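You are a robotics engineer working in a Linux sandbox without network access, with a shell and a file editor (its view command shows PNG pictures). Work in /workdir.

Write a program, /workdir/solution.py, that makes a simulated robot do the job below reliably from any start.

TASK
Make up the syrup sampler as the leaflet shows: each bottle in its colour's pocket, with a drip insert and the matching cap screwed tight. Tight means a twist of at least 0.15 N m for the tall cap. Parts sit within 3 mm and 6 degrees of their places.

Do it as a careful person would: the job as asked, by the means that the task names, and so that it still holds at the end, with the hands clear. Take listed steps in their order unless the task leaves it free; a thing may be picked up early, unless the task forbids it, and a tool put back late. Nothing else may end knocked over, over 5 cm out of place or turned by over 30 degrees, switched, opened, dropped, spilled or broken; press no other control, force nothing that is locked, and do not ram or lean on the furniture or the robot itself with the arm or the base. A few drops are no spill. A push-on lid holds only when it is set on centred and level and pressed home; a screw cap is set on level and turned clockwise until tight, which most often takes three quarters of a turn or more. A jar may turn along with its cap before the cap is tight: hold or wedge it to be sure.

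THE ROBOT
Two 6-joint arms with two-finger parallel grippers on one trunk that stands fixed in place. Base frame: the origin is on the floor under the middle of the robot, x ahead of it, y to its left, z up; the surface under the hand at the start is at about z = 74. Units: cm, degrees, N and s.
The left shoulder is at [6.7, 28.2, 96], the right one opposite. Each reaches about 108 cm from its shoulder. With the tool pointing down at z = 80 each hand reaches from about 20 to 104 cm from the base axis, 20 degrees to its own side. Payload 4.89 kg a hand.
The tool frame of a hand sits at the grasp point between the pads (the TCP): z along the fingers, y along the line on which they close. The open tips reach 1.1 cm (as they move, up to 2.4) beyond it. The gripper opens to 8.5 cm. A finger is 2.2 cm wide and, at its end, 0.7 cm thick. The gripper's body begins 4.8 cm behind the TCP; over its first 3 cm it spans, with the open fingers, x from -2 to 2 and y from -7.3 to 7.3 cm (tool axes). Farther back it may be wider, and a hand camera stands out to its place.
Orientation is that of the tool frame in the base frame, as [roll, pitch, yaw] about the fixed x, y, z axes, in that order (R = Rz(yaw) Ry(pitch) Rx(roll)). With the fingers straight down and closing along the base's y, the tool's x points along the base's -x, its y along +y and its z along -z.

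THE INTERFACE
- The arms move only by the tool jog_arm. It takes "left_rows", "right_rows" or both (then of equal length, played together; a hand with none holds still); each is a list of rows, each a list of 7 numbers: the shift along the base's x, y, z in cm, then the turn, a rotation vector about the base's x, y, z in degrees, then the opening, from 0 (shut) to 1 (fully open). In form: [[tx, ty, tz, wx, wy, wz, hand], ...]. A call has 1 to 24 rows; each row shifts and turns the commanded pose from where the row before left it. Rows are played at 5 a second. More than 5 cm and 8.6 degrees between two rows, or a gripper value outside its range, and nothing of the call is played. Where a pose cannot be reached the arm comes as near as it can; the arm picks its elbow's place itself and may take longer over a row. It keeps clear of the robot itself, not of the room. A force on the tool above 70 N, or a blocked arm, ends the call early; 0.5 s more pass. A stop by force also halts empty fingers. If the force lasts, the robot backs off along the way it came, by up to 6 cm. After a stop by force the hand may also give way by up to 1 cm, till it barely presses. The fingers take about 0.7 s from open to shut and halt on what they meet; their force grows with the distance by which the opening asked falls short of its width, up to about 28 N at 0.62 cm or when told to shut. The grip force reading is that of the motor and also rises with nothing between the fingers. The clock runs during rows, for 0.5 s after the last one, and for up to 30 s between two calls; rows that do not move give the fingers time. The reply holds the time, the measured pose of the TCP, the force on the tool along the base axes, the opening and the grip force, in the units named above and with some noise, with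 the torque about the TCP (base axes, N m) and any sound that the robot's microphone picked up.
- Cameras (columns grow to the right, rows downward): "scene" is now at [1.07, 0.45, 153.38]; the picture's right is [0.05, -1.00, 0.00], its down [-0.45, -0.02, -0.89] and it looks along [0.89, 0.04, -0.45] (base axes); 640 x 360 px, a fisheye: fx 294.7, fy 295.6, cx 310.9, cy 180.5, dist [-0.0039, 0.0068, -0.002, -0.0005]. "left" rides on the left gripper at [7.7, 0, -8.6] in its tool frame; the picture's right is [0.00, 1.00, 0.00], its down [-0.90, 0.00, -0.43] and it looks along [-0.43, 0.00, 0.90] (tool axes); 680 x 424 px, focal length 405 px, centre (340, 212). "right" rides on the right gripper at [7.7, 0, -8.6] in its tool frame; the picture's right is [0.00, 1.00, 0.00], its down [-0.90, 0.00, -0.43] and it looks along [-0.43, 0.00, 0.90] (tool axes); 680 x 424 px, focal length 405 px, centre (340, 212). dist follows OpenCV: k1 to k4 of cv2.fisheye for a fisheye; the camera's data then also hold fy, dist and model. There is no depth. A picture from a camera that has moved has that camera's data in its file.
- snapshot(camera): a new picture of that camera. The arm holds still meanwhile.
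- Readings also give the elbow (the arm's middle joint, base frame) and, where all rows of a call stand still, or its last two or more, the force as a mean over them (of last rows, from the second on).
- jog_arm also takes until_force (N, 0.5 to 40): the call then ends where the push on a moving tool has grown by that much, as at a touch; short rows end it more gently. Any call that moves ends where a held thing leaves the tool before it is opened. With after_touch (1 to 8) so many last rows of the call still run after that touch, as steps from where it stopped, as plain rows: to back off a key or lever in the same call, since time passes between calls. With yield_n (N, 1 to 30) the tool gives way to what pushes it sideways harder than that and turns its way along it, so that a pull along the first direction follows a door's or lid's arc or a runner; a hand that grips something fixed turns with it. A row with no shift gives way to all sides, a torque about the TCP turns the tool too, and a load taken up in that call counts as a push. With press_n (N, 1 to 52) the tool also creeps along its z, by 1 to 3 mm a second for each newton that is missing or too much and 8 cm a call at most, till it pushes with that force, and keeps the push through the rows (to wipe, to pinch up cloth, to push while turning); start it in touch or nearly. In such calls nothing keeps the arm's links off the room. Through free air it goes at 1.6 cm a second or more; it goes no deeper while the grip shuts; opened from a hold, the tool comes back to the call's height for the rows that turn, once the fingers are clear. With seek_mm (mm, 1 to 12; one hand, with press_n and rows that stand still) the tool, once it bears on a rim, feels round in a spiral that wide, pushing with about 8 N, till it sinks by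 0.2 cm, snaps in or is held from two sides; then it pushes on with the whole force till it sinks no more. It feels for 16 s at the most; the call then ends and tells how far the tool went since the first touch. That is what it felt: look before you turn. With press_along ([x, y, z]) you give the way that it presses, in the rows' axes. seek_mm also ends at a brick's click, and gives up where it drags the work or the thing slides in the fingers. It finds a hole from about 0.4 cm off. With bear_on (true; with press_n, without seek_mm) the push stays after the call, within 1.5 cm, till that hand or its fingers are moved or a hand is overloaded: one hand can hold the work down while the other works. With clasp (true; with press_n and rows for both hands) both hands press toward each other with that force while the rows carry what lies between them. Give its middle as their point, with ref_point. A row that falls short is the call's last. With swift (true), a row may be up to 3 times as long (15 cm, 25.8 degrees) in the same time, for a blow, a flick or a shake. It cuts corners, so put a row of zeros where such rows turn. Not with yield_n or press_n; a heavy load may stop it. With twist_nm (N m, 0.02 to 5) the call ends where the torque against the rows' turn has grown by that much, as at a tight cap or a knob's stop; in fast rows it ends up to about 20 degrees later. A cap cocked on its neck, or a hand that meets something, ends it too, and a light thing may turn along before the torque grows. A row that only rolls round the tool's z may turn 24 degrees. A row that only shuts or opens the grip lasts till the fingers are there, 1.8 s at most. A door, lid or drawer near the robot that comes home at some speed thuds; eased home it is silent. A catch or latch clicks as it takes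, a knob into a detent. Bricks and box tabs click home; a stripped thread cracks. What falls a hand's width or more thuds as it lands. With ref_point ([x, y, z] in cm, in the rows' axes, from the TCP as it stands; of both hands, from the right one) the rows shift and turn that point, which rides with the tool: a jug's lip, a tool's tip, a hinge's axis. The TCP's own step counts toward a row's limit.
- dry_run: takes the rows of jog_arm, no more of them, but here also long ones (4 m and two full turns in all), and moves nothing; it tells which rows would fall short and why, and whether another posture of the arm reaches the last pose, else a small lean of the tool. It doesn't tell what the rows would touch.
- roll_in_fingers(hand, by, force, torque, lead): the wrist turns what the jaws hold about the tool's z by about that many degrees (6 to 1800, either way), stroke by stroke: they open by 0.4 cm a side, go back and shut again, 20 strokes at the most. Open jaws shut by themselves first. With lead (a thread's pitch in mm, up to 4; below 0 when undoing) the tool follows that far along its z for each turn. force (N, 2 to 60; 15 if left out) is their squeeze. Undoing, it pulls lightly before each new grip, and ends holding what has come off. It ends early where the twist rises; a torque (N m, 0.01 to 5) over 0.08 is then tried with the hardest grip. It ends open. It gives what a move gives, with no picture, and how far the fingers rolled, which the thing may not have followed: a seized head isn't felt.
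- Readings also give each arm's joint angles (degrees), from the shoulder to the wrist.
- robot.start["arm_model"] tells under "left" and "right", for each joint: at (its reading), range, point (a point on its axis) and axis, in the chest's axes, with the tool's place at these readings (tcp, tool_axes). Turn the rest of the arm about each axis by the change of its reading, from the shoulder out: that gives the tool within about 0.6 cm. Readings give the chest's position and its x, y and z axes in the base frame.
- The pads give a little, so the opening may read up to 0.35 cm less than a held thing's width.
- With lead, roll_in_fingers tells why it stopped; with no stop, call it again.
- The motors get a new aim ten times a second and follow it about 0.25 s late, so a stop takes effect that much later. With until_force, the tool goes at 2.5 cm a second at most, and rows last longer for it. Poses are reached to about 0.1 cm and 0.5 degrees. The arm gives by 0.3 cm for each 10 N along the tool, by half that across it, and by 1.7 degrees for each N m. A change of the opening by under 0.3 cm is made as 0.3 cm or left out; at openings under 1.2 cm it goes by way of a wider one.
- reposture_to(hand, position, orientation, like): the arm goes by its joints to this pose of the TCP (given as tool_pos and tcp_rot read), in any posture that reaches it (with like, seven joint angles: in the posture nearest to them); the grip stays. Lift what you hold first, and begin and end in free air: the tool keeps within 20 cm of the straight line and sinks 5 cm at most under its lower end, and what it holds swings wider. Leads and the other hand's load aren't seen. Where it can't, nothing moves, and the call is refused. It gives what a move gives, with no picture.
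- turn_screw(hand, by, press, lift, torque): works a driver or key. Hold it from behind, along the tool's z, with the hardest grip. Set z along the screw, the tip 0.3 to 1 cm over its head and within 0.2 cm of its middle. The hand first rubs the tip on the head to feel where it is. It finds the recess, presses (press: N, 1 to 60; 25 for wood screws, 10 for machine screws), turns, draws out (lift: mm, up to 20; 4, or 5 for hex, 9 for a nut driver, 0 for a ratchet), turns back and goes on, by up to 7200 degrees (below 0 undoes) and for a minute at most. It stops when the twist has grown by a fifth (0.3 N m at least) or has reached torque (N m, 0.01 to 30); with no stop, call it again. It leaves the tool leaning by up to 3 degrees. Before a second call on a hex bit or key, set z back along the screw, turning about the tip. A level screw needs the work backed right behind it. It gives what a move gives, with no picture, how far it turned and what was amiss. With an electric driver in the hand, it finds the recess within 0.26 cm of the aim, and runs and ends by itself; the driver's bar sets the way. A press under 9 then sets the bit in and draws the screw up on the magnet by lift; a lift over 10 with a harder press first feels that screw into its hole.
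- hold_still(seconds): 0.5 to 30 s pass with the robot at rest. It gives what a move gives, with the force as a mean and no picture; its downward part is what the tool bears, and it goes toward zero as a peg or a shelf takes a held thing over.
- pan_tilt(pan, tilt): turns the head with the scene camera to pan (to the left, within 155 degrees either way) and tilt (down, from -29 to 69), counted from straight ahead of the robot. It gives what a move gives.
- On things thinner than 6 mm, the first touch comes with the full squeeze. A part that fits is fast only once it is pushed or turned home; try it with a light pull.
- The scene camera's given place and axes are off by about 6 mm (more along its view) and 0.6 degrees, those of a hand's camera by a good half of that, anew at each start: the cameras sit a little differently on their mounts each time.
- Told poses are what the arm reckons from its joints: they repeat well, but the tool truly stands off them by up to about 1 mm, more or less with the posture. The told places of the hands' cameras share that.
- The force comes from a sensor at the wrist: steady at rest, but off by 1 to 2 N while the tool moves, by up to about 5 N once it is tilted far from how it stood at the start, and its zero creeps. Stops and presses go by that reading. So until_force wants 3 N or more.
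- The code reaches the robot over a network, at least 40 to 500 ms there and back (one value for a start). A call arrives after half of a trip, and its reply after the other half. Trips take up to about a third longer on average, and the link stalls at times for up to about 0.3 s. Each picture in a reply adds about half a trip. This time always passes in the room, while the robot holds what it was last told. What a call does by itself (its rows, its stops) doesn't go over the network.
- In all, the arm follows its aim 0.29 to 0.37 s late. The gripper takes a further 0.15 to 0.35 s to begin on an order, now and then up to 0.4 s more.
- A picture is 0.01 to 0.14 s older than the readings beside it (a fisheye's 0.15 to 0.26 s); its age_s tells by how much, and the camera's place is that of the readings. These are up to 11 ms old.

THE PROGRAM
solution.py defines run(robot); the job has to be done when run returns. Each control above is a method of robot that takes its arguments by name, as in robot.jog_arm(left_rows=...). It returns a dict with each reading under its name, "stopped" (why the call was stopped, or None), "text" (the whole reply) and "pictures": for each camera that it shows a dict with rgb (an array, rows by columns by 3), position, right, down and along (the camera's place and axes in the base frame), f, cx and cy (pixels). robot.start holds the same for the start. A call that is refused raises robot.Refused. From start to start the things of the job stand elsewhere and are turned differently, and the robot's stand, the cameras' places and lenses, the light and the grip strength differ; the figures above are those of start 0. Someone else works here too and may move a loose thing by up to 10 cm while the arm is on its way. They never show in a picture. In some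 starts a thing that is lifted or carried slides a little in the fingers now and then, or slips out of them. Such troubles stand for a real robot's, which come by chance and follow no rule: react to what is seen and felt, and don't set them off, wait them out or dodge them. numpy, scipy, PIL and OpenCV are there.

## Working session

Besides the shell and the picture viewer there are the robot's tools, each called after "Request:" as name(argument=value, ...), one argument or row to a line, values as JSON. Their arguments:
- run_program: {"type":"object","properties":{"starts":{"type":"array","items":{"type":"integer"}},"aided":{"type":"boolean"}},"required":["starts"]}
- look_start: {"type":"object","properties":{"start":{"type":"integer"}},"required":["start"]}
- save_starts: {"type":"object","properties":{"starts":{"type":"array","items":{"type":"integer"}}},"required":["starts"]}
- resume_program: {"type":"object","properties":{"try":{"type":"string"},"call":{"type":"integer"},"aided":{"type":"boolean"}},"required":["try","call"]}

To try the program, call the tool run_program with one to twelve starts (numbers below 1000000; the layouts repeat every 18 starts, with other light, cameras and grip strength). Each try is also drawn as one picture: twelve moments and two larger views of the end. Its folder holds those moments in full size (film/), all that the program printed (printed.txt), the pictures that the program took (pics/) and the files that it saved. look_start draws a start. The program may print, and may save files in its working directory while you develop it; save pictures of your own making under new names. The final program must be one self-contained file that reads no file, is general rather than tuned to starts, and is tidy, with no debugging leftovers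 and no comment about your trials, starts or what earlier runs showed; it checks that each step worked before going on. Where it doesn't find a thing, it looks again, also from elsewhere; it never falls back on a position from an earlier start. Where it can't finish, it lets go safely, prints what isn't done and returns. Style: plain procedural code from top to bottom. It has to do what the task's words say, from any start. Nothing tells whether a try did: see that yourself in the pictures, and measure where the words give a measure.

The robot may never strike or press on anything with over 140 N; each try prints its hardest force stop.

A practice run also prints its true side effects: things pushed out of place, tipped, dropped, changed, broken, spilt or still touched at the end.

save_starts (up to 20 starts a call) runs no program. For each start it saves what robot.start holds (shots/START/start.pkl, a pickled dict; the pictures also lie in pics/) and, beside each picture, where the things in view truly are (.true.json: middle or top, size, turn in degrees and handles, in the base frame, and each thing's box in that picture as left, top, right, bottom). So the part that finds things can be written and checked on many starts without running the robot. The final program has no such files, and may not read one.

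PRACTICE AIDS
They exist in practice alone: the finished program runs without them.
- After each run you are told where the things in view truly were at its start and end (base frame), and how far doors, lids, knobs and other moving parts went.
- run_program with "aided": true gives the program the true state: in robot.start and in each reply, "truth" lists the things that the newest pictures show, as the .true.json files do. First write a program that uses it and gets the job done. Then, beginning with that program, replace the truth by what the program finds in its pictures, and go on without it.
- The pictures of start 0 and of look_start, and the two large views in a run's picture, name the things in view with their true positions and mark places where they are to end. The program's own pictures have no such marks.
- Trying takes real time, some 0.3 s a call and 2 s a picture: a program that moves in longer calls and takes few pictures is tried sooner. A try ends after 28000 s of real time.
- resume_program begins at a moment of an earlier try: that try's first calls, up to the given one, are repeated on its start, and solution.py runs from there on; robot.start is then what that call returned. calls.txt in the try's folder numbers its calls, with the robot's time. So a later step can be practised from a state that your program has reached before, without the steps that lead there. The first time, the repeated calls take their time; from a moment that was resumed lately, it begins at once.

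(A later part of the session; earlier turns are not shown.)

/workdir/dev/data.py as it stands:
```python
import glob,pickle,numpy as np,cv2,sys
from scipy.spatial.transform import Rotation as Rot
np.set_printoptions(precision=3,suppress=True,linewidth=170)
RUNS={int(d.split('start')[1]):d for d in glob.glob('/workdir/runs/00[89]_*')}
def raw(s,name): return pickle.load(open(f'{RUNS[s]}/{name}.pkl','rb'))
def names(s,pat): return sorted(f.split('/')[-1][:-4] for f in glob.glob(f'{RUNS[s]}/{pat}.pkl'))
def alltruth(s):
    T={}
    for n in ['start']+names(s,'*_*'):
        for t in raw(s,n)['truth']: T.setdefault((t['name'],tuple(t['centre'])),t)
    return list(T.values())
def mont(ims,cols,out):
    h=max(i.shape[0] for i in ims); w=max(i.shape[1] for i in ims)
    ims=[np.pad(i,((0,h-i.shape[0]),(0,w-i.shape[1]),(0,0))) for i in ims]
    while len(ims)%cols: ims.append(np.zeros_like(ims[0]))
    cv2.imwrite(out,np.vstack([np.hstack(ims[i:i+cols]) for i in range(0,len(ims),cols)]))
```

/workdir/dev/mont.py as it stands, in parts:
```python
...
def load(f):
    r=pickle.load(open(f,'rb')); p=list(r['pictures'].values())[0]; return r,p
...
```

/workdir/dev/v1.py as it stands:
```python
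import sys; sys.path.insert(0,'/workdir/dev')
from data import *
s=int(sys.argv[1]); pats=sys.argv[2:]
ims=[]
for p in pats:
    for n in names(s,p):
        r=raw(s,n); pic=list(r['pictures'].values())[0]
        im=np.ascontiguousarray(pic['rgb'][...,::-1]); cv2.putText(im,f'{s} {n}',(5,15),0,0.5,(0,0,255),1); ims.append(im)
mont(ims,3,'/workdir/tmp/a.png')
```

View /workdir/tmp/a.png

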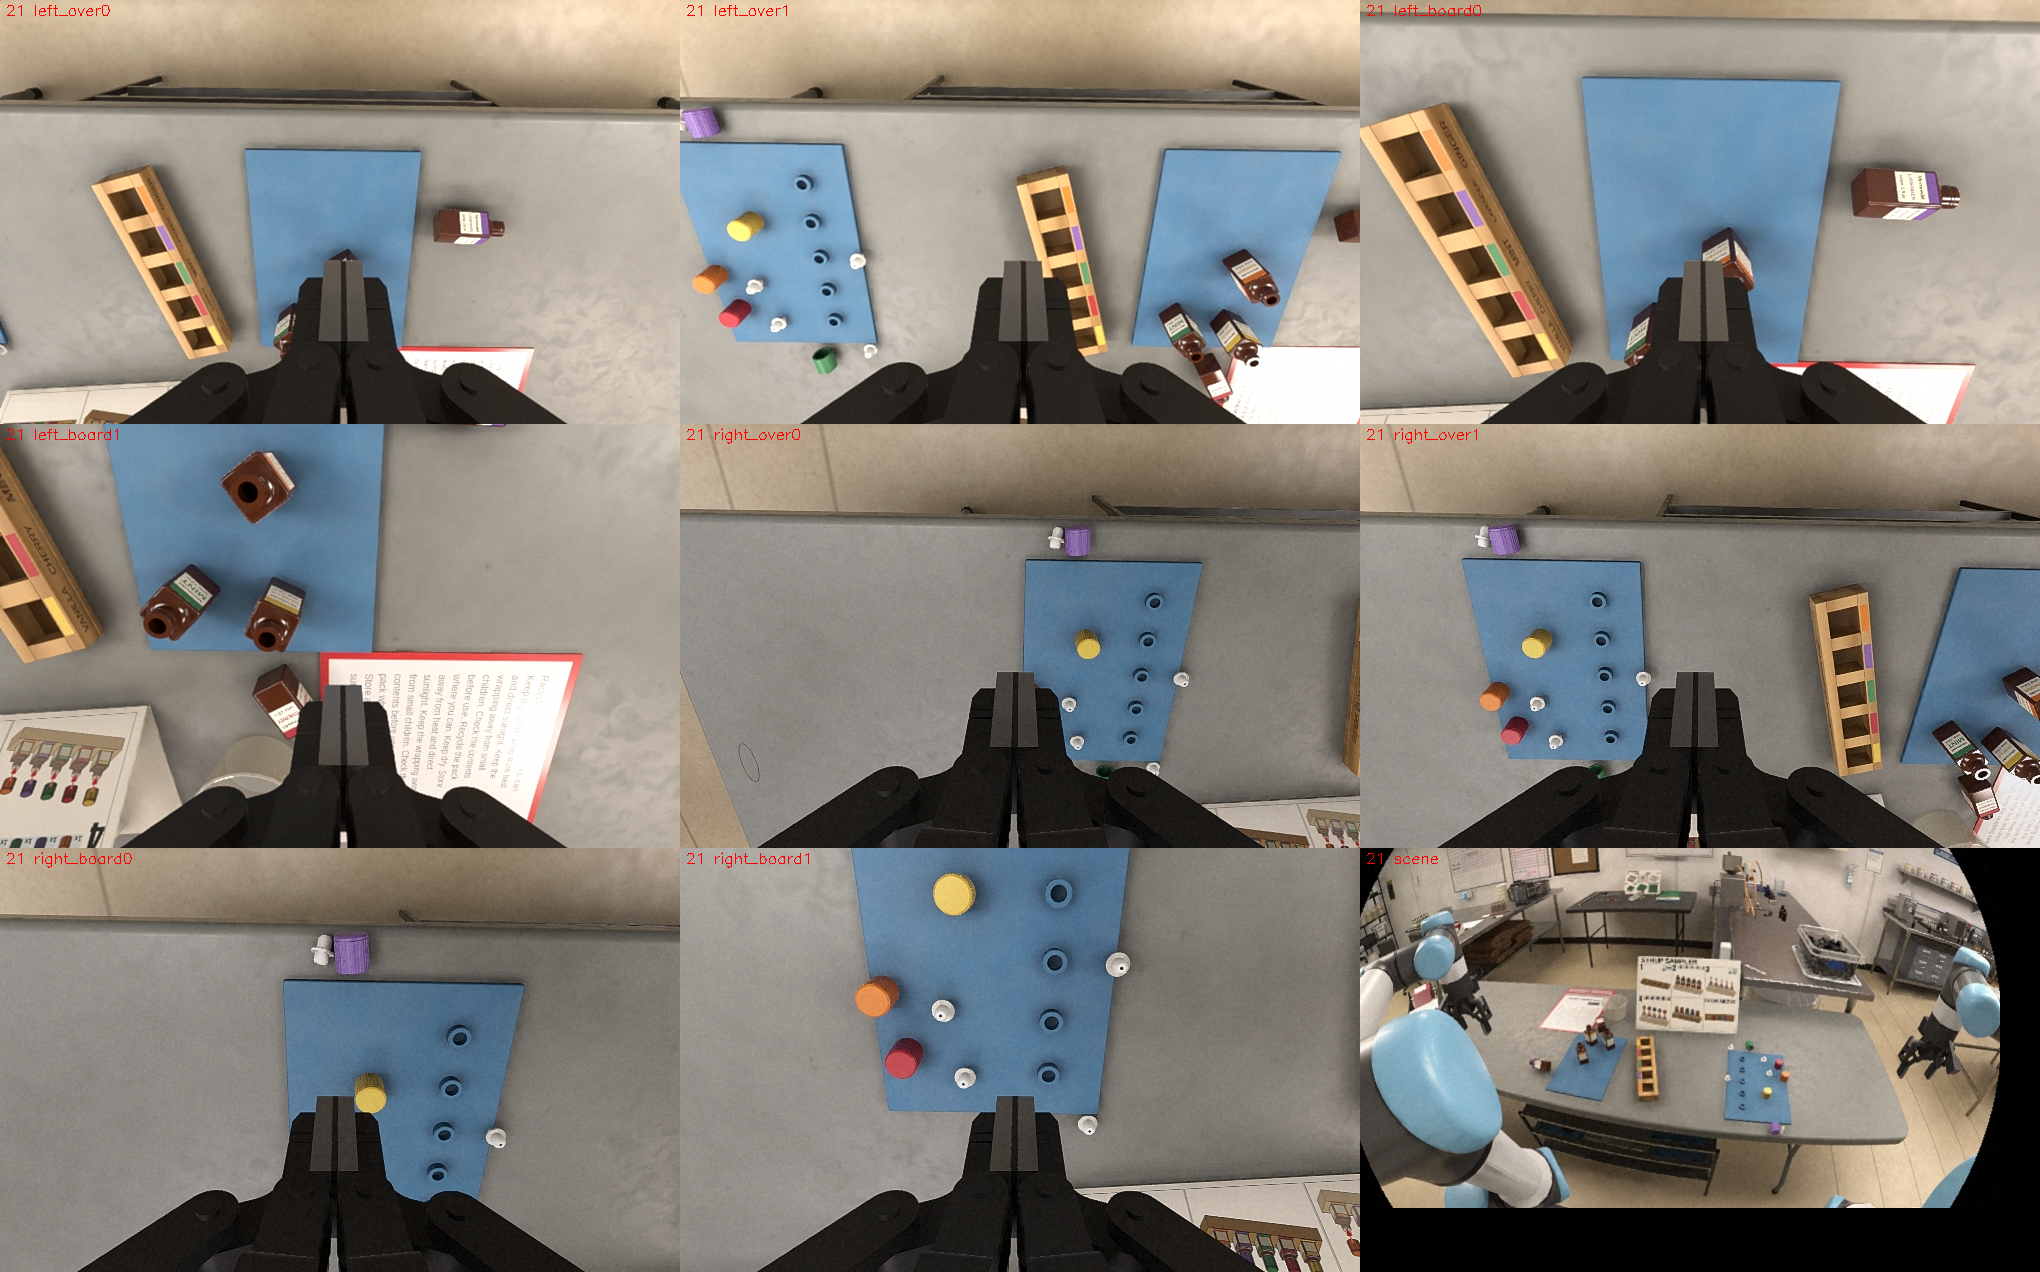

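```bash
cd /workdir && cat > dev/l1.py <<'EOF'
import sys; sys.path.insert(0,'/workdir/dev')
from data import *
r=raw(21,'start'); print(r['truth'][0]); print([t for t in alltruth(21) if 'caddy' in t['name']][0])
for s in sorted(RUNS):
    T=alltruth(s)
    print('==',s,s%18, ' '.join(f"{t['name'].replace('square ','').replace('sampler ','')}({t['centre'][0]:.0f},{t['centre'][1]:.0f})" for t in T if 'board' in t['name'] or 'caddy' in t['name'] or 'leaf' in t['name']))
    print('   odd:',' '.join(f"{t['name'].replace('square ','').replace('tall ','').replace('drip ','')}({t['centre'][0]:.0f},{t['centre'][1]:.0f},{t['centre'][2]:.1f} t{t['tilt']:.0f})" for t in T if t['tilt']>5 and 'leaf' not in t['name']))
EOF
python3 dev/l1.py; python3 dev/v1.py 21 'left_near*' 'right_near[012]*'
```

```text
{'name': 'sampler caddy', 'centre': [71.7, 21.3, 75.7], 'size': [29.2, 6.4, 3.4], 'yaw': -165.0, 'tilt': 0, 'foot_top_z': [74.0, 77.4]}
{'name': 'sampler caddy', 'centre': [71.7, 21.3, 75.7], 'size': [29.2, 6.4, 3.4], 'yaw': -165.0, 'tilt': 0, 'foot_top_z': [74.0, 77.4]}
== 19 1 caddy(73,12) cap board(75,-18) bottle board(76,44) spares board(78,7) leaflet(113,10)
   odd: cap(75,-33,75.4 t90)
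== 20 2 caddy(76,10) bottle board(76,39) cap board(75,-24) leaflet(107,2) spares board(78,2)
   odd: cap(56,-22,75.4 t90) cap(94,-28,75.4 t89) insert(78,-27,75.7 t112)
== 21 3 caddy(72,21) cap board(70,-18) bottle board(71,44) leaflet(104,10) spares board(73,7)
   odd: insert(51,-25,74.9 t111) cherry bottle(93,46,75.8 t90) lavender bottle(65,62,76.3 t90) cap(89,-16,75.4 t90) cap(51,-23,75.4 t90)
== 22 4 caddy(81,12) cap board(80,-18) bottle board(81,44) leaflet(115,10) spares board(83,7)
   odd: insert(62,-24,74.9 t111) cap(62,-18,75.4 t90) cap(63,-7,76.0 t21)
== 23 5 caddy(85,-1) bottle board(81,30) cap board(80,-34) leaflet(115,-3) spares board(83,-8)
   odd: cherry bottle(67,46,75.8 t90) insert(82,-22,75.0 t62) cap(96,-20,75.4 t90) insert(97,-35,75.0 t62) cap(92,-48,75.4 t90)
== 24 6 caddy(76,13) cap board(75,-18) bottle board(76,44) leaflet(110,12)
   odd: cap(84,-4,75.4 t90) cap(92,-3,75.4 t90)
== 25 7 caddy(76,-2) cap board(70,-31) leaflet(107,0) spares board(73,-3) bottle board(72,35)
   odd: cap(90,-22,75.4 t90) cap(70,-17,75.4 t90) cap(90,-36,75.4 t90)
== 26 8 caddy(73,12) bottle board(71,39) cap board(68,-23) leaflet(101,2) spares board(73,2)
   odd: insert(61,-36,74.9 t111) cap(66,-10,75.4 t90) insert(85,-37,74.9 t111)
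== 27 9 caddy(80,3) cap board(79,-28) bottle board(81,34) leaflet(112,-5) spares board(83,-3)
   odd: cap(78,-14,75.4 t89) cap(63,-15,75.4 t90)
== 28 10 caddy(78,3) cap board(75,-27) bottle board(76,34) leaflet(110,1) spares board(78,-3)
   odd: lavender bottle(84,49,75.8 t90)
== 29 11 caddy(83,3) cap board(81,-29) bottle board(81,34) leaflet(116,-2)
   odd: cap(92,-42,75.4 t89)
== 31 13 caddy(61,13) cap board(65,-23) bottle board(66,39) spares board(68,2) leaflet(99,-1)
   odd: cap(58,-37,75.4 t89)
== 32 14 caddy(75,2) cap board(70,-28) leaflet(104,-2) bottle board(71,34) spares board(73,-3)
   odd: cap(86,-15,75.4 t90)
== 33 15 caddy(77,17) cap board(70,-19) bottle board(71,43) leaflet(103,4) spares board(73,7)
   odd: lavender bottle(93,40,75.8 t90) cap(89,-8,75.4 t90) cap(89,-15,75.4 t89)
== 34 16 caddy(68,9) bottle board(66,39) cap board(65,-22) leaflet(100,6) spares board(68,2)
   odd: lavender bottle(76,55,75.8 t90) insert(48,-20,75.0 t62) insert(47,-29,74.9 t111)
== 35 17 caddy(77,12) cap board(75,-28) bottle board(76,34) leaflet(107,3) spares board(78,-3)
   odd: cap(55,-23,75.4 t90) cap(58,-41,75.4 t90)
```

View /workdir/tmp/a.png

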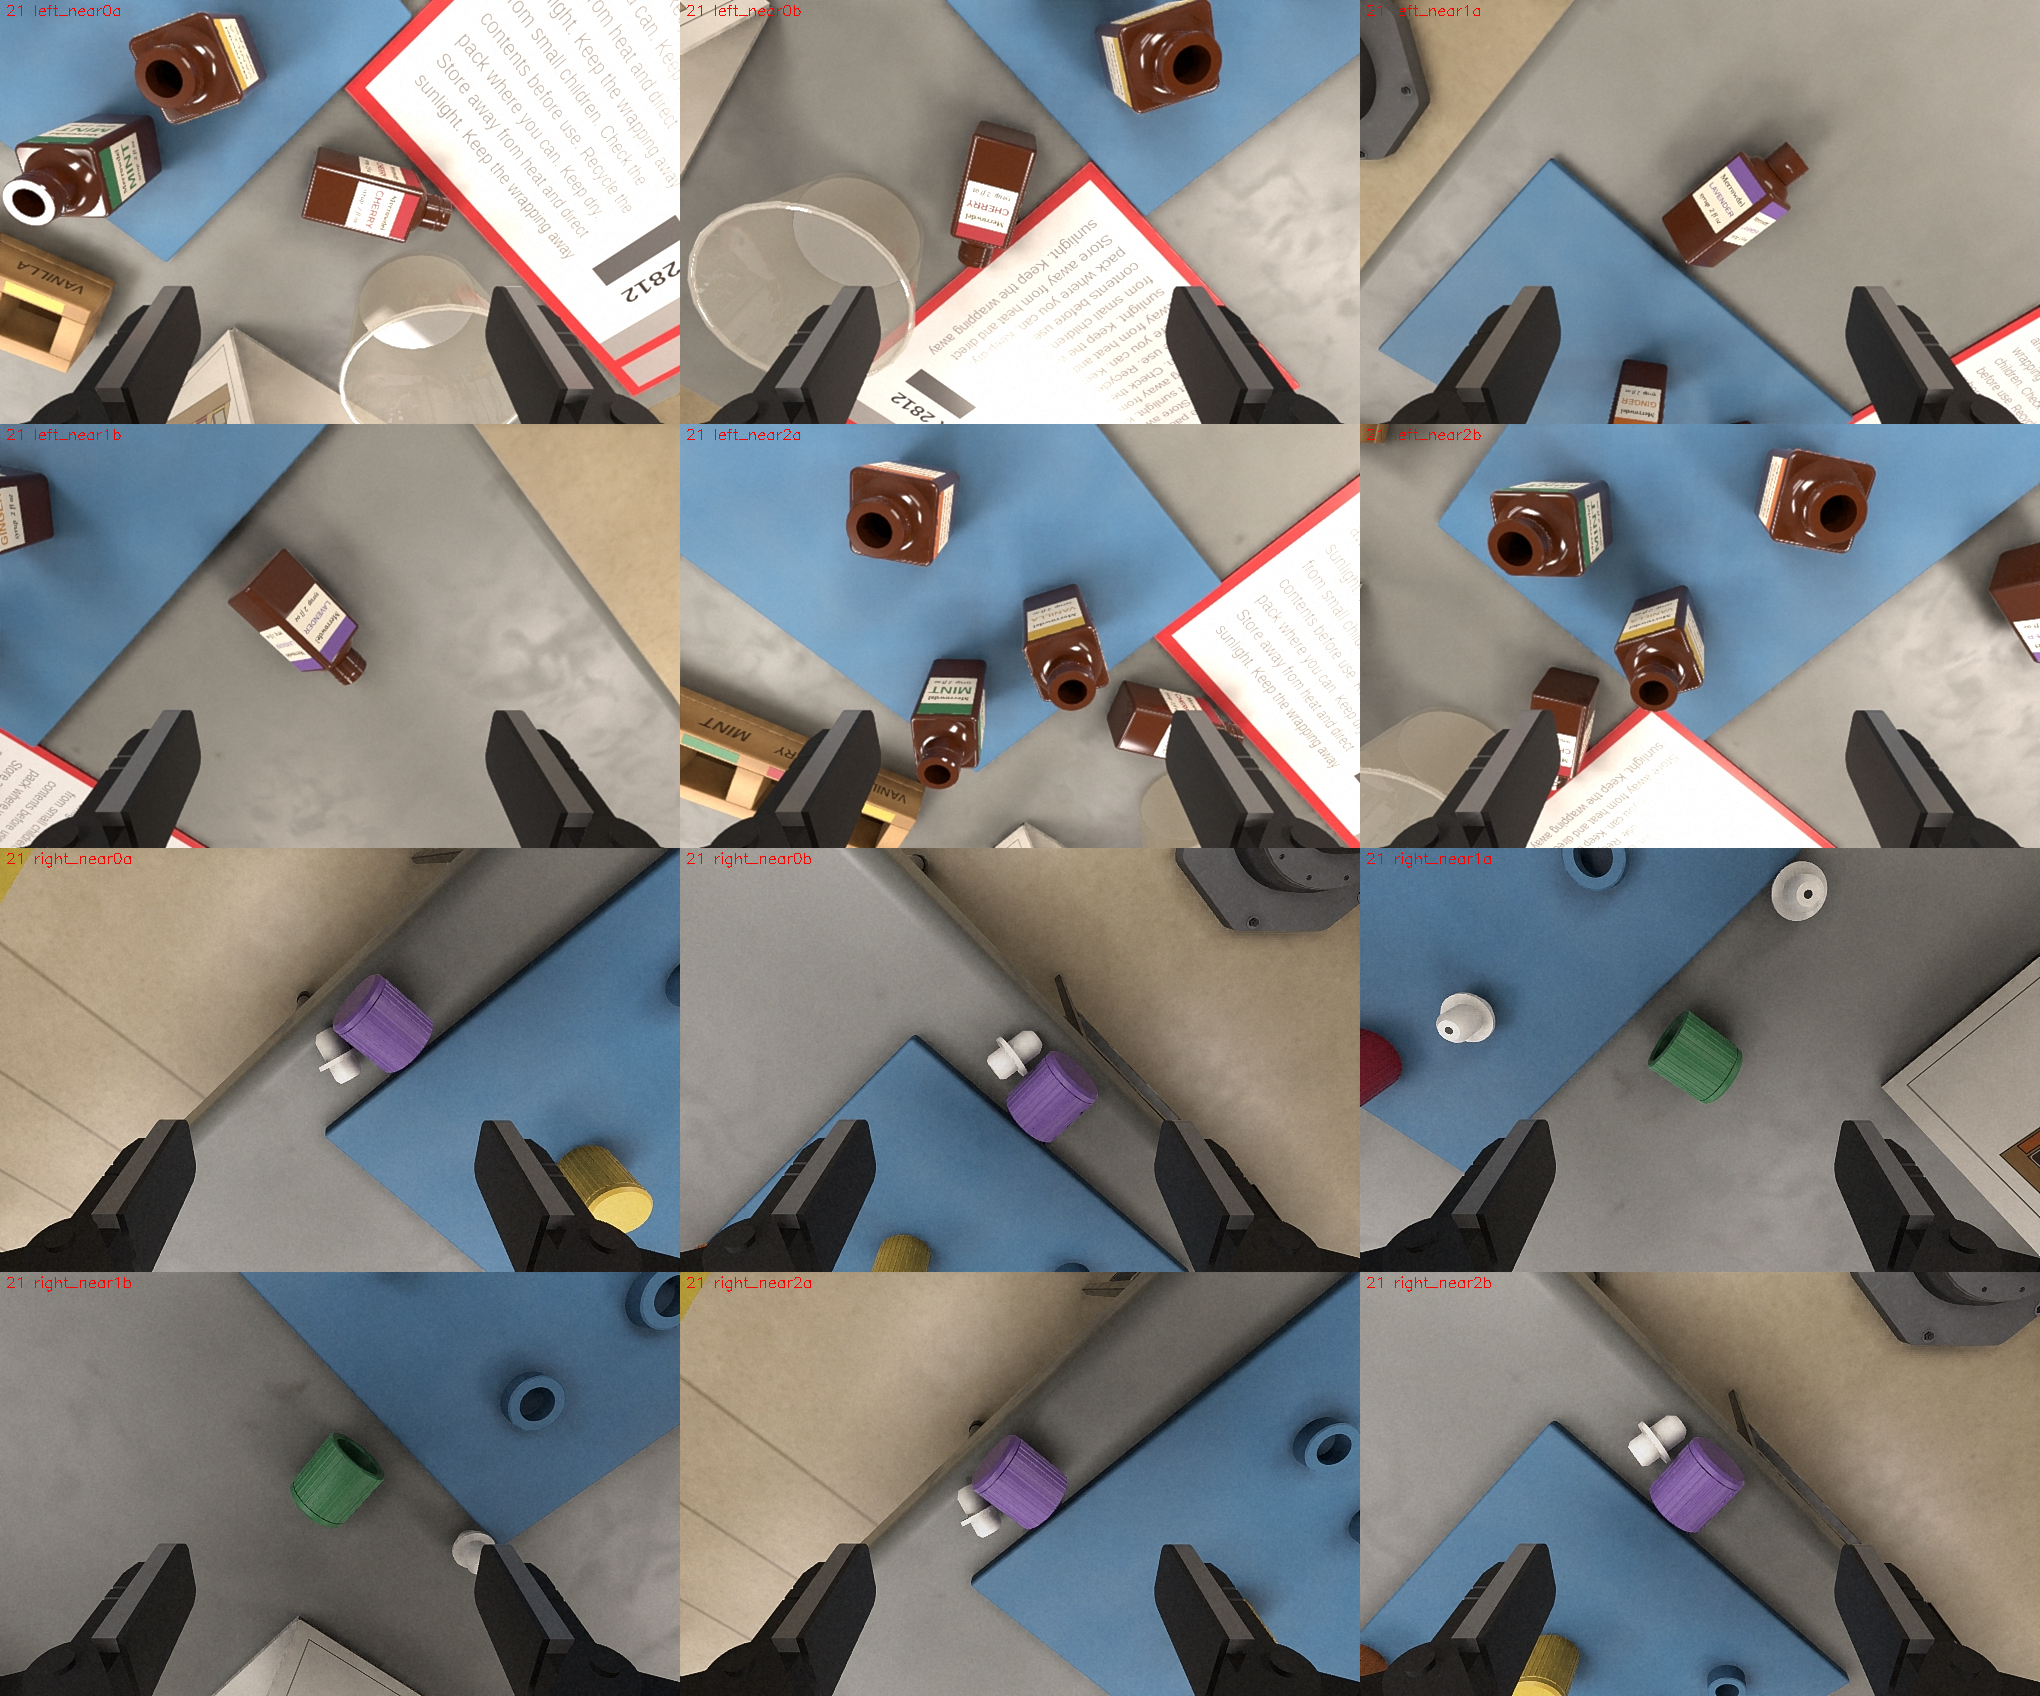

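```bash
cd /workdir && python3 - <<'EOF'
import sys; sys.path.insert(0,'/workdir/dev')
from data import *
for t in alltruth(21): print(t)
print(raw(21,'start')['text'][:3000])
print({k:(v if k!='rgb' else v.shape) for k,v in raw(21,'left_over0')['pictures']['left'].items()})
EOF
cat runs/009_start20/printed.txt | head -30; ls runs/006_start0 runs/007_start0 runs/005_start0 runs/003_start0
```

```text
{'name': 'sampler caddy', 'centre': [71.7, 21.3, 75.7], 'size': [29.2, 6.4, 3.4], 'yaw': -165.0, 'tilt': 0, 'foot_top_z': [74.0, 77.4]}
{'name': 'square vanilla bottle', 'centre': [81.3, 45.9, 79.1], 'size': [3.6, 3.6, 8.6], 'yaw': -27.0, 'tilt': 0, 'foot_top_z': [74.8, 83.4]}
{'name': 'drip insert', 'centre': [50.9, -25.3, 74.9], 'size': [2.0, 2.0, 2.4], 'yaw': 57.0, 'tilt': 111, 'foot_top_z': [73.1, 76.7]}
{'name': 'square cherry bottle', 'centre': [92.9, 46.3, 75.8], 'size': [3.6, 3.6, 8.6], 'yaw': 114.0, 'tilt': 90, 'foot_top_z': [74.0, 77.6]}
{'name': 'drip insert', 'centre': [70.0, -7.4, 76.0], 'size': [2.0, 2.0, 2.4], 'yaw': -107.0, 'tilt': 0, 'foot_top_z': [74.8, 77.2]}
{'name': 'square mint bottle', 'centre': [80.2, 38.0, 79.1], 'size': [3.6, 3.6, 8.6], 'yaw': -46.0, 'tilt': 0, 'foot_top_z': [74.8, 83.4]}
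{'name': 'drip insert', 'centre': [86.9, -8.6, 75.2], 'size': [2.0, 2.0, 2.4], 'yaw': -89.0, 'tilt': 0, 'foot_top_z': [74.0, 76.4]}
{'name': 'square lavender bottle', 'centre': [64.7, 61.6, 76.3], 'size': [3.6, 3.6, 8.6], 'yaw': 177.0, 'tilt': 90, 'foot_top_z': [73.8, 78.9]}
{'name': 'drip insert', 'centre': [74.2, -22.7, 76.0], 'size': [2.0, 2.0, 2.4], 'yaw': 96.0, 'tilt': 0, 'foot_top_z': [74.8, 77.2]}
{'name': 'square ginger bottle', 'centre': [71.0, 45.5, 79.1], 'size': [3.6, 3.6, 8.6], 'yaw': -56.0, 'tilt': 0, 'foot_top_z': [74.8, 83.4]}
{'name': 'drip insert', 'centre': [81.0, -21.1, 76.0], 'size': [2.0, 2.0, 2.4], 'yaw': 123.0, 'tilt': 0, 'foot_top_z': [74.8, 77.2]}
{'name': 'tall cap', 'centre': [64.4, -20.9, 76.3], 'size': [2.9, 2.9, 3.1], 'yaw': -173.0, 'tilt': 0, 'foot_top_z': [74.8, 77.9]}
{'name': 'tall cap', 'centre': [78.7, -26.6, 76.3], 'size': [2.9, 2.9, 3.1], 'yaw': 79.0, 'tilt': 0, 'foot_top_z': [74.8, 77.9]}
{'name': 'tall cap', 'centre': [88.9, -16.0, 75.4], 'size': [2.9, 2.9, 3.1], 'yaw': -83.0, 'tilt': 90, 'foot_top_z': [73.4, 77.5]}
{'name': 'tall cap', 'centre': [51.0, -22.9, 75.4], 'size': [2.9, 2.9, 3.1], 'yaw': -85.0, 'tilt': 90, 'foot_top_z': [73.6, 77.2]}
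{'name': 'tall cap', 'centre': [72.7, -28.2, 76.3], 'size': [2.9, 2.9, 3.1], 'yaw': 5.0, 'tilt': 0, 'foot_top_z': [74.8, 77.9]}
{'name': 'cap board', 'centre': [69.8, -18.3, 74.9], 'size': [22.0, 32.0, 1.8], 'yaw': -91.0, 'tilt': 0, 'foot_top_z': [74.0, 75.7]}
{'name': 'bottle board', 'centre': [70.8, 43.7, 74.4], 'size': [22.0, 32.0, 0.8], 'yaw': -91.0, 'tilt': 0, 'foot_top_z': [74.0, 74.8]}
{'name': 'sampler leaflet', 'centre': [104.5, 10.5, 87.3], 'size': [42.0, 19.3, 26.5], 'yaw': -86.0, 'tilt': 0, 'foot_top_z': [74.0, 100.5]}
{'name': 'deli cup', 'centre': [101.8, 42.2, 77.8], 'size': [11.2, 10.7, 7.6], 'yaw': 0.0, 'tilt': 0, 'foot_top_z': [74.0, 81.6]}
{'name': 'white guide block', 'centre': [126.5, -4.0, 94.6], 'size': [6.0, 4.5, 12.5], 'yaw': 0.0, 'tilt': 0, 'foot_top_z': [88.4, 100.9]}
{'name': 'spares board', 'centre': [73.2, 6.6, 51.4], 'size': [22.0, 32.0, 0.8], 'yaw': -91.0, 'tilt': 0, 'foot_top_z': [51.0, 51.8]}
time_s: 0.0
left_tool_pos: [61.19, 39.88, 107.12]
left_tcp_rot: [180.0, 0.1, -180.0]
left_ft_force: [0.2, 0.1, 0.0]
left_wrist_torque: [-0.02, 0.04, 0.0]
left_opening: 8.5
left_finger_force: 0.0
left_joint angles: [-11.8, 6.7, 0.0, 93.4, 100.2, 90.0, -11.8]
left_elbow: [11.0, 42.3, 138.18]
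right_tool_pos: [56.35, -18.77, 108.4]
right_tcp_rot: [-180.0, 0.0, -180.0]
right_ft_force: [0.1, 0.0, 0.2]
right_wrist_torque: [0.0, 0.01, 0.0]
right_opening: 8.5
right_finger_force: 0.1
right_joint angles: [10.8, 6.8, 0.0, 91.5, 98.3, 90.0, 10.8]
right_elbow: [10.82, -40.39, 138.2]
chest position: [-0.01, 0.02, 96.01]
chest axes: [[1.0, 0.0, 0.0], [0.0, 1.0, 0.0], [0.0, 0.0, 1.0]]
head pan, tilt: [13.6, 48.0]
{'position': array([ 40.27,  44.95, 123.62]), 'right': array([0.   , 1.   , 0.003]), 'down': array([ 0.903, -0.002,  0.429]), 'along': array([ 0.429,  0.002, -0.903]), 'f': 404.8, 'cx': 340.0, 'cy': 212.0, 'age_s': 0.092, 'rgb': (424, 680, 3)}
runs/003_start0:
bot0.pkl
bot1.pkl
bot2.pkl
bot3.pkl
bot4.pkl
cad0.pkl
cad1.pkl
cad2.pkl
cad3.pkl
cad4.pkl
cad5.pkl
calls.txt
film
film.png
ins0.pkl
ins1.pkl
ins2.pkl
ins3.pkl
ins4.pkl
ins5.pkl
pics
printed.txt
solution.py

runs/005_start0:
cad0.pkl
cad1.pkl
cad2.pkl
cad3.pkl
cad4.pkl
calls.txt
film
film.png
g0.pkl
g1.pkl
g2.pkl
g3_0.14.pkl
g3_0.3.pkl
g3_0.42.pkl
g3_0.65.pkl
g3_0.pkl
g4_0.14.pkl
g4_0.3.pkl
g4_0.42.pkl
g4_0.65.pkl
g4_0.pkl
g5.pkl
pics
printed.txt
solution.py

runs/006_start0:
calls.txt
cap_done.pkl
cap_hover.pkl
cap_on.pkl
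cherry_hover.pkl
film
film.png
ins2_done.pkl
ins2_hover.pkl
ins2_in.pkl
ins3_done.pkl
ins3_hover.pkl
ins3_in.pkl
lav_hover.pkl
mint_hover.pkl
pics
printed.txt
solution.py

runs/007_start0:
calls.txt
film
film.png
pics
printed.txt
solution.py
```

```bash
cd /workdir && python3 - <<'EOF'
import sys; sys.path.insert(0,'/workdir/dev')
from data import *
ims=[]
for n in ['lav_hover','cherry_hover','mint_hover','ins2_hover','ins2_in','ins2_done','cap_hover','cap_on','cap_done']:
    r=pickle.load(open(f'runs/006_start0/{n}.pkl','rb')); p=list(r['pictures'].values())[0]
    im=np.ascontiguousarray(p['rgb'][...,::-1]); cv2.putText(im,n,(5,15),0,0.5,(0,0,255),1); ims.append(im)
mont(ims,3,'tmp/a.png')
EOF
```

```text
(no output)
```

View /workdir/tmp/a.png

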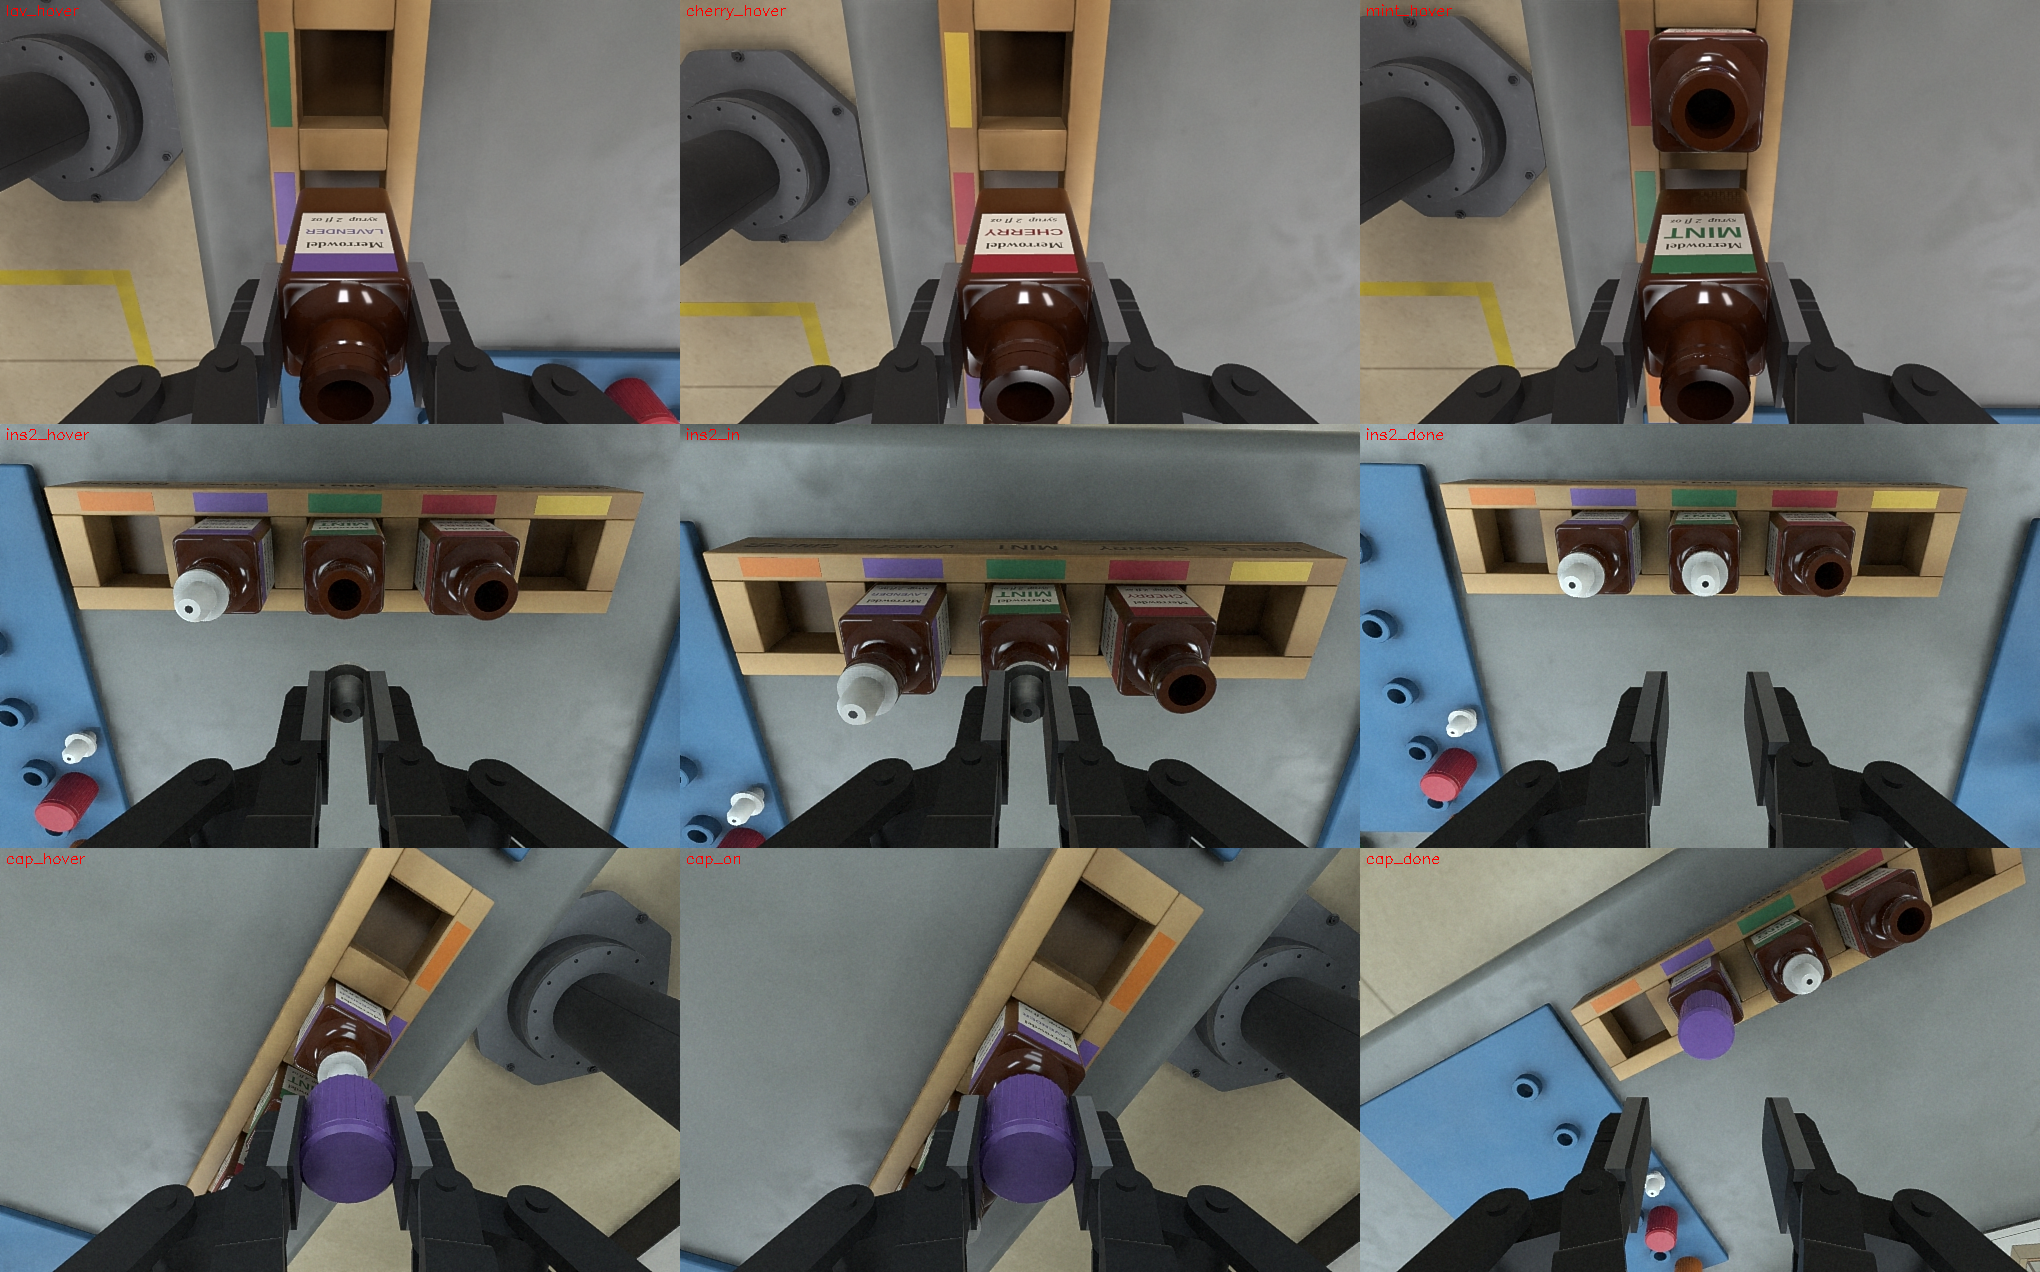

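```bash
cd /workdir && cat > dev/c1.py <<'EOF'
import sys; sys.path.insert(0,'/workdir/dev')
from data import *
for s in sorted(RUNS):
    T={t['name']:t for t in alltruth(s)}
    out=f'{s} '
    for h in ('left','right'):
        r=raw(s,'start'); p=r['pictures'][h]
        R=Rot.from_euler('xyz',r[h+'_tcp_rot'],degrees=True).as_matrix()
        m=R.T@(p['position']-np.array(r[h+'_tool_pos'])); a=R.T@p['along']
        W=[]
        for n in names(s,h+'_*'):
            q=raw(s,n)['pictures'][h]; im=q['rgb'][::4,::4].astype(float)
            v,u=np.mgrid[0:424:4,0:680:4]
            d=((u-340)/q['f'])[...,None]*q['right']+((v-212)/q['f'])[...,None]*q['down']+q['along']
            X=q['position']+d*((74-q['position'][2])/d[...,2])[...,None]
            bx=T['cap board']['centre'][0]
            sat=1-im.min(2)/np.maximum(im.max(2),1)
            k=(X[...,0]>bx-20)&(X[...,0]<bx+16)&(sat<.25)&(v<250)
            if k.sum()>300:
                c=np.median(im[k]/im[k][:,1:2],0); W.append([c[0],c[2],np.median(im[k][:,1])])
        W=np.array(W)
        out+=f"{m.round(2)} {a[0]:.3f} f{p['f']} wb {W[:,:2].mean(0).round(2)}+-{W[:,:2].std(0).round(3)} G {W[:,2].min():.0f}-{W[:,2].max():.0f} | "
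    print(out)
print({k:v['size'] for k,v in T.items()})
for s in sorted(RUNS):
    T={t['name']:t for t in alltruth(s)}
    print(s,T['sampler leaflet']['size'],T['sampler leaflet']['yaw'],np.subtract(T['sampler leaflet']['centre'],T['cap board']['centre'])[:2], [k for k in T if not any(w in k for w in ('board','bottle','cap','insert','caddy','leaflet'))])
EOF
python3 dev/c1.py
```

```text
19 [ 7.78 -0.05 -8.57] -0.430 f404.8 wb [1.04 0.94]+-[0.002 0.004] G 114-139 | [ 7.71 -0.03 -8.67] -0.431 f404.8 wb [1.   0.97]+-[0.003 0.004] G 94-146 | 
20 [ 7.71  0.09 -8.61] -0.428 f404.8 wb [1.03 0.94]+-[0.001 0.003] G 98-130 | [ 7.73  0.04 -8.67] -0.430 f404.8 wb [1.02 0.94]+-[0.004 0.011] G 94-157 | 
21 [ 7.76 -0.03 -8.62] -0.430 f404.8 wb [1.05 0.93]+-[0.003 0.006] G 149-192 | [ 7.74  0.01 -8.68] -0.431 f404.8 wb [1.04 0.95]+-[0.006 0.009] G 95-149 | 
22 [ 7.76  0.04 -8.61] -0.431 f404.8 wb [0.95 1.  ]+-[0.002 0.004] G 137-172 | [ 7.72  0.   -8.69] -0.431 f404.8 wb [0.98 0.95]+-[0.005 0.008] G 97-194 | 
23 [ 7.57  0.06 -8.63] -0.430 f404.8 wb [1.05 0.92]+-[0.003 0.004] G 107-134 | [ 7.61  0.01 -8.72] -0.430 f404.8 wb [1.04 0.89]+-[0.005 0.006] G 90-137 | 
24 [ 7.71 -0.07 -8.61] -0.430 f404.8 wb [1.04 0.93]+-[0.002 0.006] G 126-160 | [ 7.7  -0.05 -8.71] -0.431 f404.8 wb [1.05 0.9 ]+-[0.006 0.009] G 116-180 | 
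25 [ 7.72 -0.06 -8.61] -0.431 f404.8 wb [1.03 0.96]+-[0.003 0.004] G 113-150 | [ 7.73 -0.04 -8.67] -0.432 f404.8 wb [1.   0.96]+-[0.005 0.007] G 89-139 | 
26 [ 7.82  0.03 -8.62] -0.432 f404.8 wb [1.04 0.9 ]+-[0.002 0.004] G 100-121 | [ 7.68  0.02 -8.57] -0.432 f404.8 wb [1.06 0.91]+-[0.007 0.007] G 81-147 | 
27 [ 7.72 -0.09 -8.62] -0.433 f404.8 wb [1.05 0.96]+-[0.002 0.003] G 105-135 | [ 7.69 -0.07 -8.69] -0.432 f404.8 wb [1.01 0.96]+-[0.006 0.006] G 85-141 | 
28 [ 7.74 -0.09 -8.61] -0.431 f404.8 wb [1.04 0.93]+-[0.003 0.006] G 125-160 | [ 7.7  -0.05 -8.71] -0.431 f404.8 wb [1.02 0.97]+-[0.007 0.009] G 109-162 | 
29 [ 7.62 -0.03 -8.6 ] -0.430 f404.8 wb [0.99 0.96]+-[0.003 0.004] G 116-131 | [ 7.63 -0.03 -8.66] -0.429 f404.8 wb [0.98 1.  ]+-[0.004 0.005] G 100-144 | 
31 [ 7.59 -0.   -8.64] -0.430 f404.8 wb [1.   0.95]+-[0.004 0.005] G 91-128 | [ 7.65 -0.01 -8.67] -0.430 f404.8 wb [0.99 0.96]+-[0.005 0.007] G 83-125 | 
32 [ 7.62  0.07 -8.59] -0.430 f404.8 wb [0.97 1.  ]+-[0.003 0.004] G 131-154 | [ 7.64  0.05 -8.72] -0.429 f404.8 wb [0.92 1.  ]+-[0.003 0.007] G 86-137 | 
33 [ 7.66  0.13 -8.63] -0.430 f404.8 wb [1.05 0.91]+-[0.003 0.008] G 137-209 | [ 7.67  0.07 -8.7 ] -0.431 f404.8 wb [1.01 0.93]+-[0.004 0.008] G 111-161 | 
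34 [ 7.6   0.01 -8.59] -0.429 f404.8 wb [1.01 0.9 ]+-[0.002 0.006] G 115-161 | [ 7.63  0.   -8.69] -0.429 f404.8 wb [1.05 0.89]+-[0.005 0.005] G 84-133 | 
35 [ 7.67 -0.11 -8.6 ] -0.429 f404.8 wb [0.98 0.96]+-[0.004 0.003] G 81-108 | [ 7.68 -0.05 -8.71] -0.429 f404.8 wb [1.   0.97]+-[0.005 0.007] G 86-138 | 
{'sampler caddy': [29.2, 6.4, 3.4], 'square vanilla bottle': [3.6, 3.6, 8.6], 'drip insert': [2.0, 2.0, 2.4], 'square cherry bottle': [3.6, 3.6, 8.6], 'square mint bottle': [3.6, 3.6, 8.6], 'square lavender bottle': [3.6, 3.6, 8.6], 'square ginger bottle': [3.6, 3.6, 8.6], 'tall cap': [2.9, 2.9, 3.1], 'cap board': [22.0, 32.0, 1.8], 'bottle board': [22.0, 32.0, 0.8], 'sampler leaflet': [42.0, 19.3, 26.5], 'syrup pump': [16.0, 22.7, 11.2], 'deli cup': [11.2, 10.7, 7.6], 'spares board': [22.0, 32.0, 0.8]}
19 [42.0, 19.3, 26.5] -90.0 [38.  28.8] ['deli cup']
20 [42.0, 19.3, 26.5] -92.0 [32.3 26.4] ['white guide block']
21 [42.0, 19.3, 26.5] -86.0 [34.7 28.8] ['deli cup', 'white guide block']
22 [42.0, 19.3, 26.5] -77.0 [35.  27.8] []
23 [42.0, 19.3, 26.5] -84.0 [34.6 30.4] ['scrap tray', 'deli cup', 'syrup pump', 'white guide block']
24 [42.0, 19.3, 26.5] -97.0 [34.7 30.2] []
25 [42.0, 19.3, 26.5] -105.0 [36.7 31.6] ['white guide block']
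26 [42.0, 19.3, 26.5] -92.0 [32.7 25.2] []
27 [42.0, 19.3, 26.5] -84.0 [33.2 23.4] ['syrup pump']
28 [42.0, 19.3, 26.5] -101.0 [34.7 28. ] []
29 [42.0, 19.3, 26.5] -78.0 [35.  26.8] []
31 [42.0, 19.3, 26.5] -90.0 [33.8 22.5] ['deli cup']
32 [42.0, 19.3, 26.5] -89.0 [34.5 26.5] []
33 [42.0, 19.3, 26.5] -86.0 [33.3 22.4] ['deli cup', 'white guide block']
34 [42.0, 19.3, 26.5] -97.0 [35.1 27.1] ['white guide block']
35 [42.0, 19.3, 26.5] -93.0 [31.8 31.5] ['syrup pump', 'deli cup']
```

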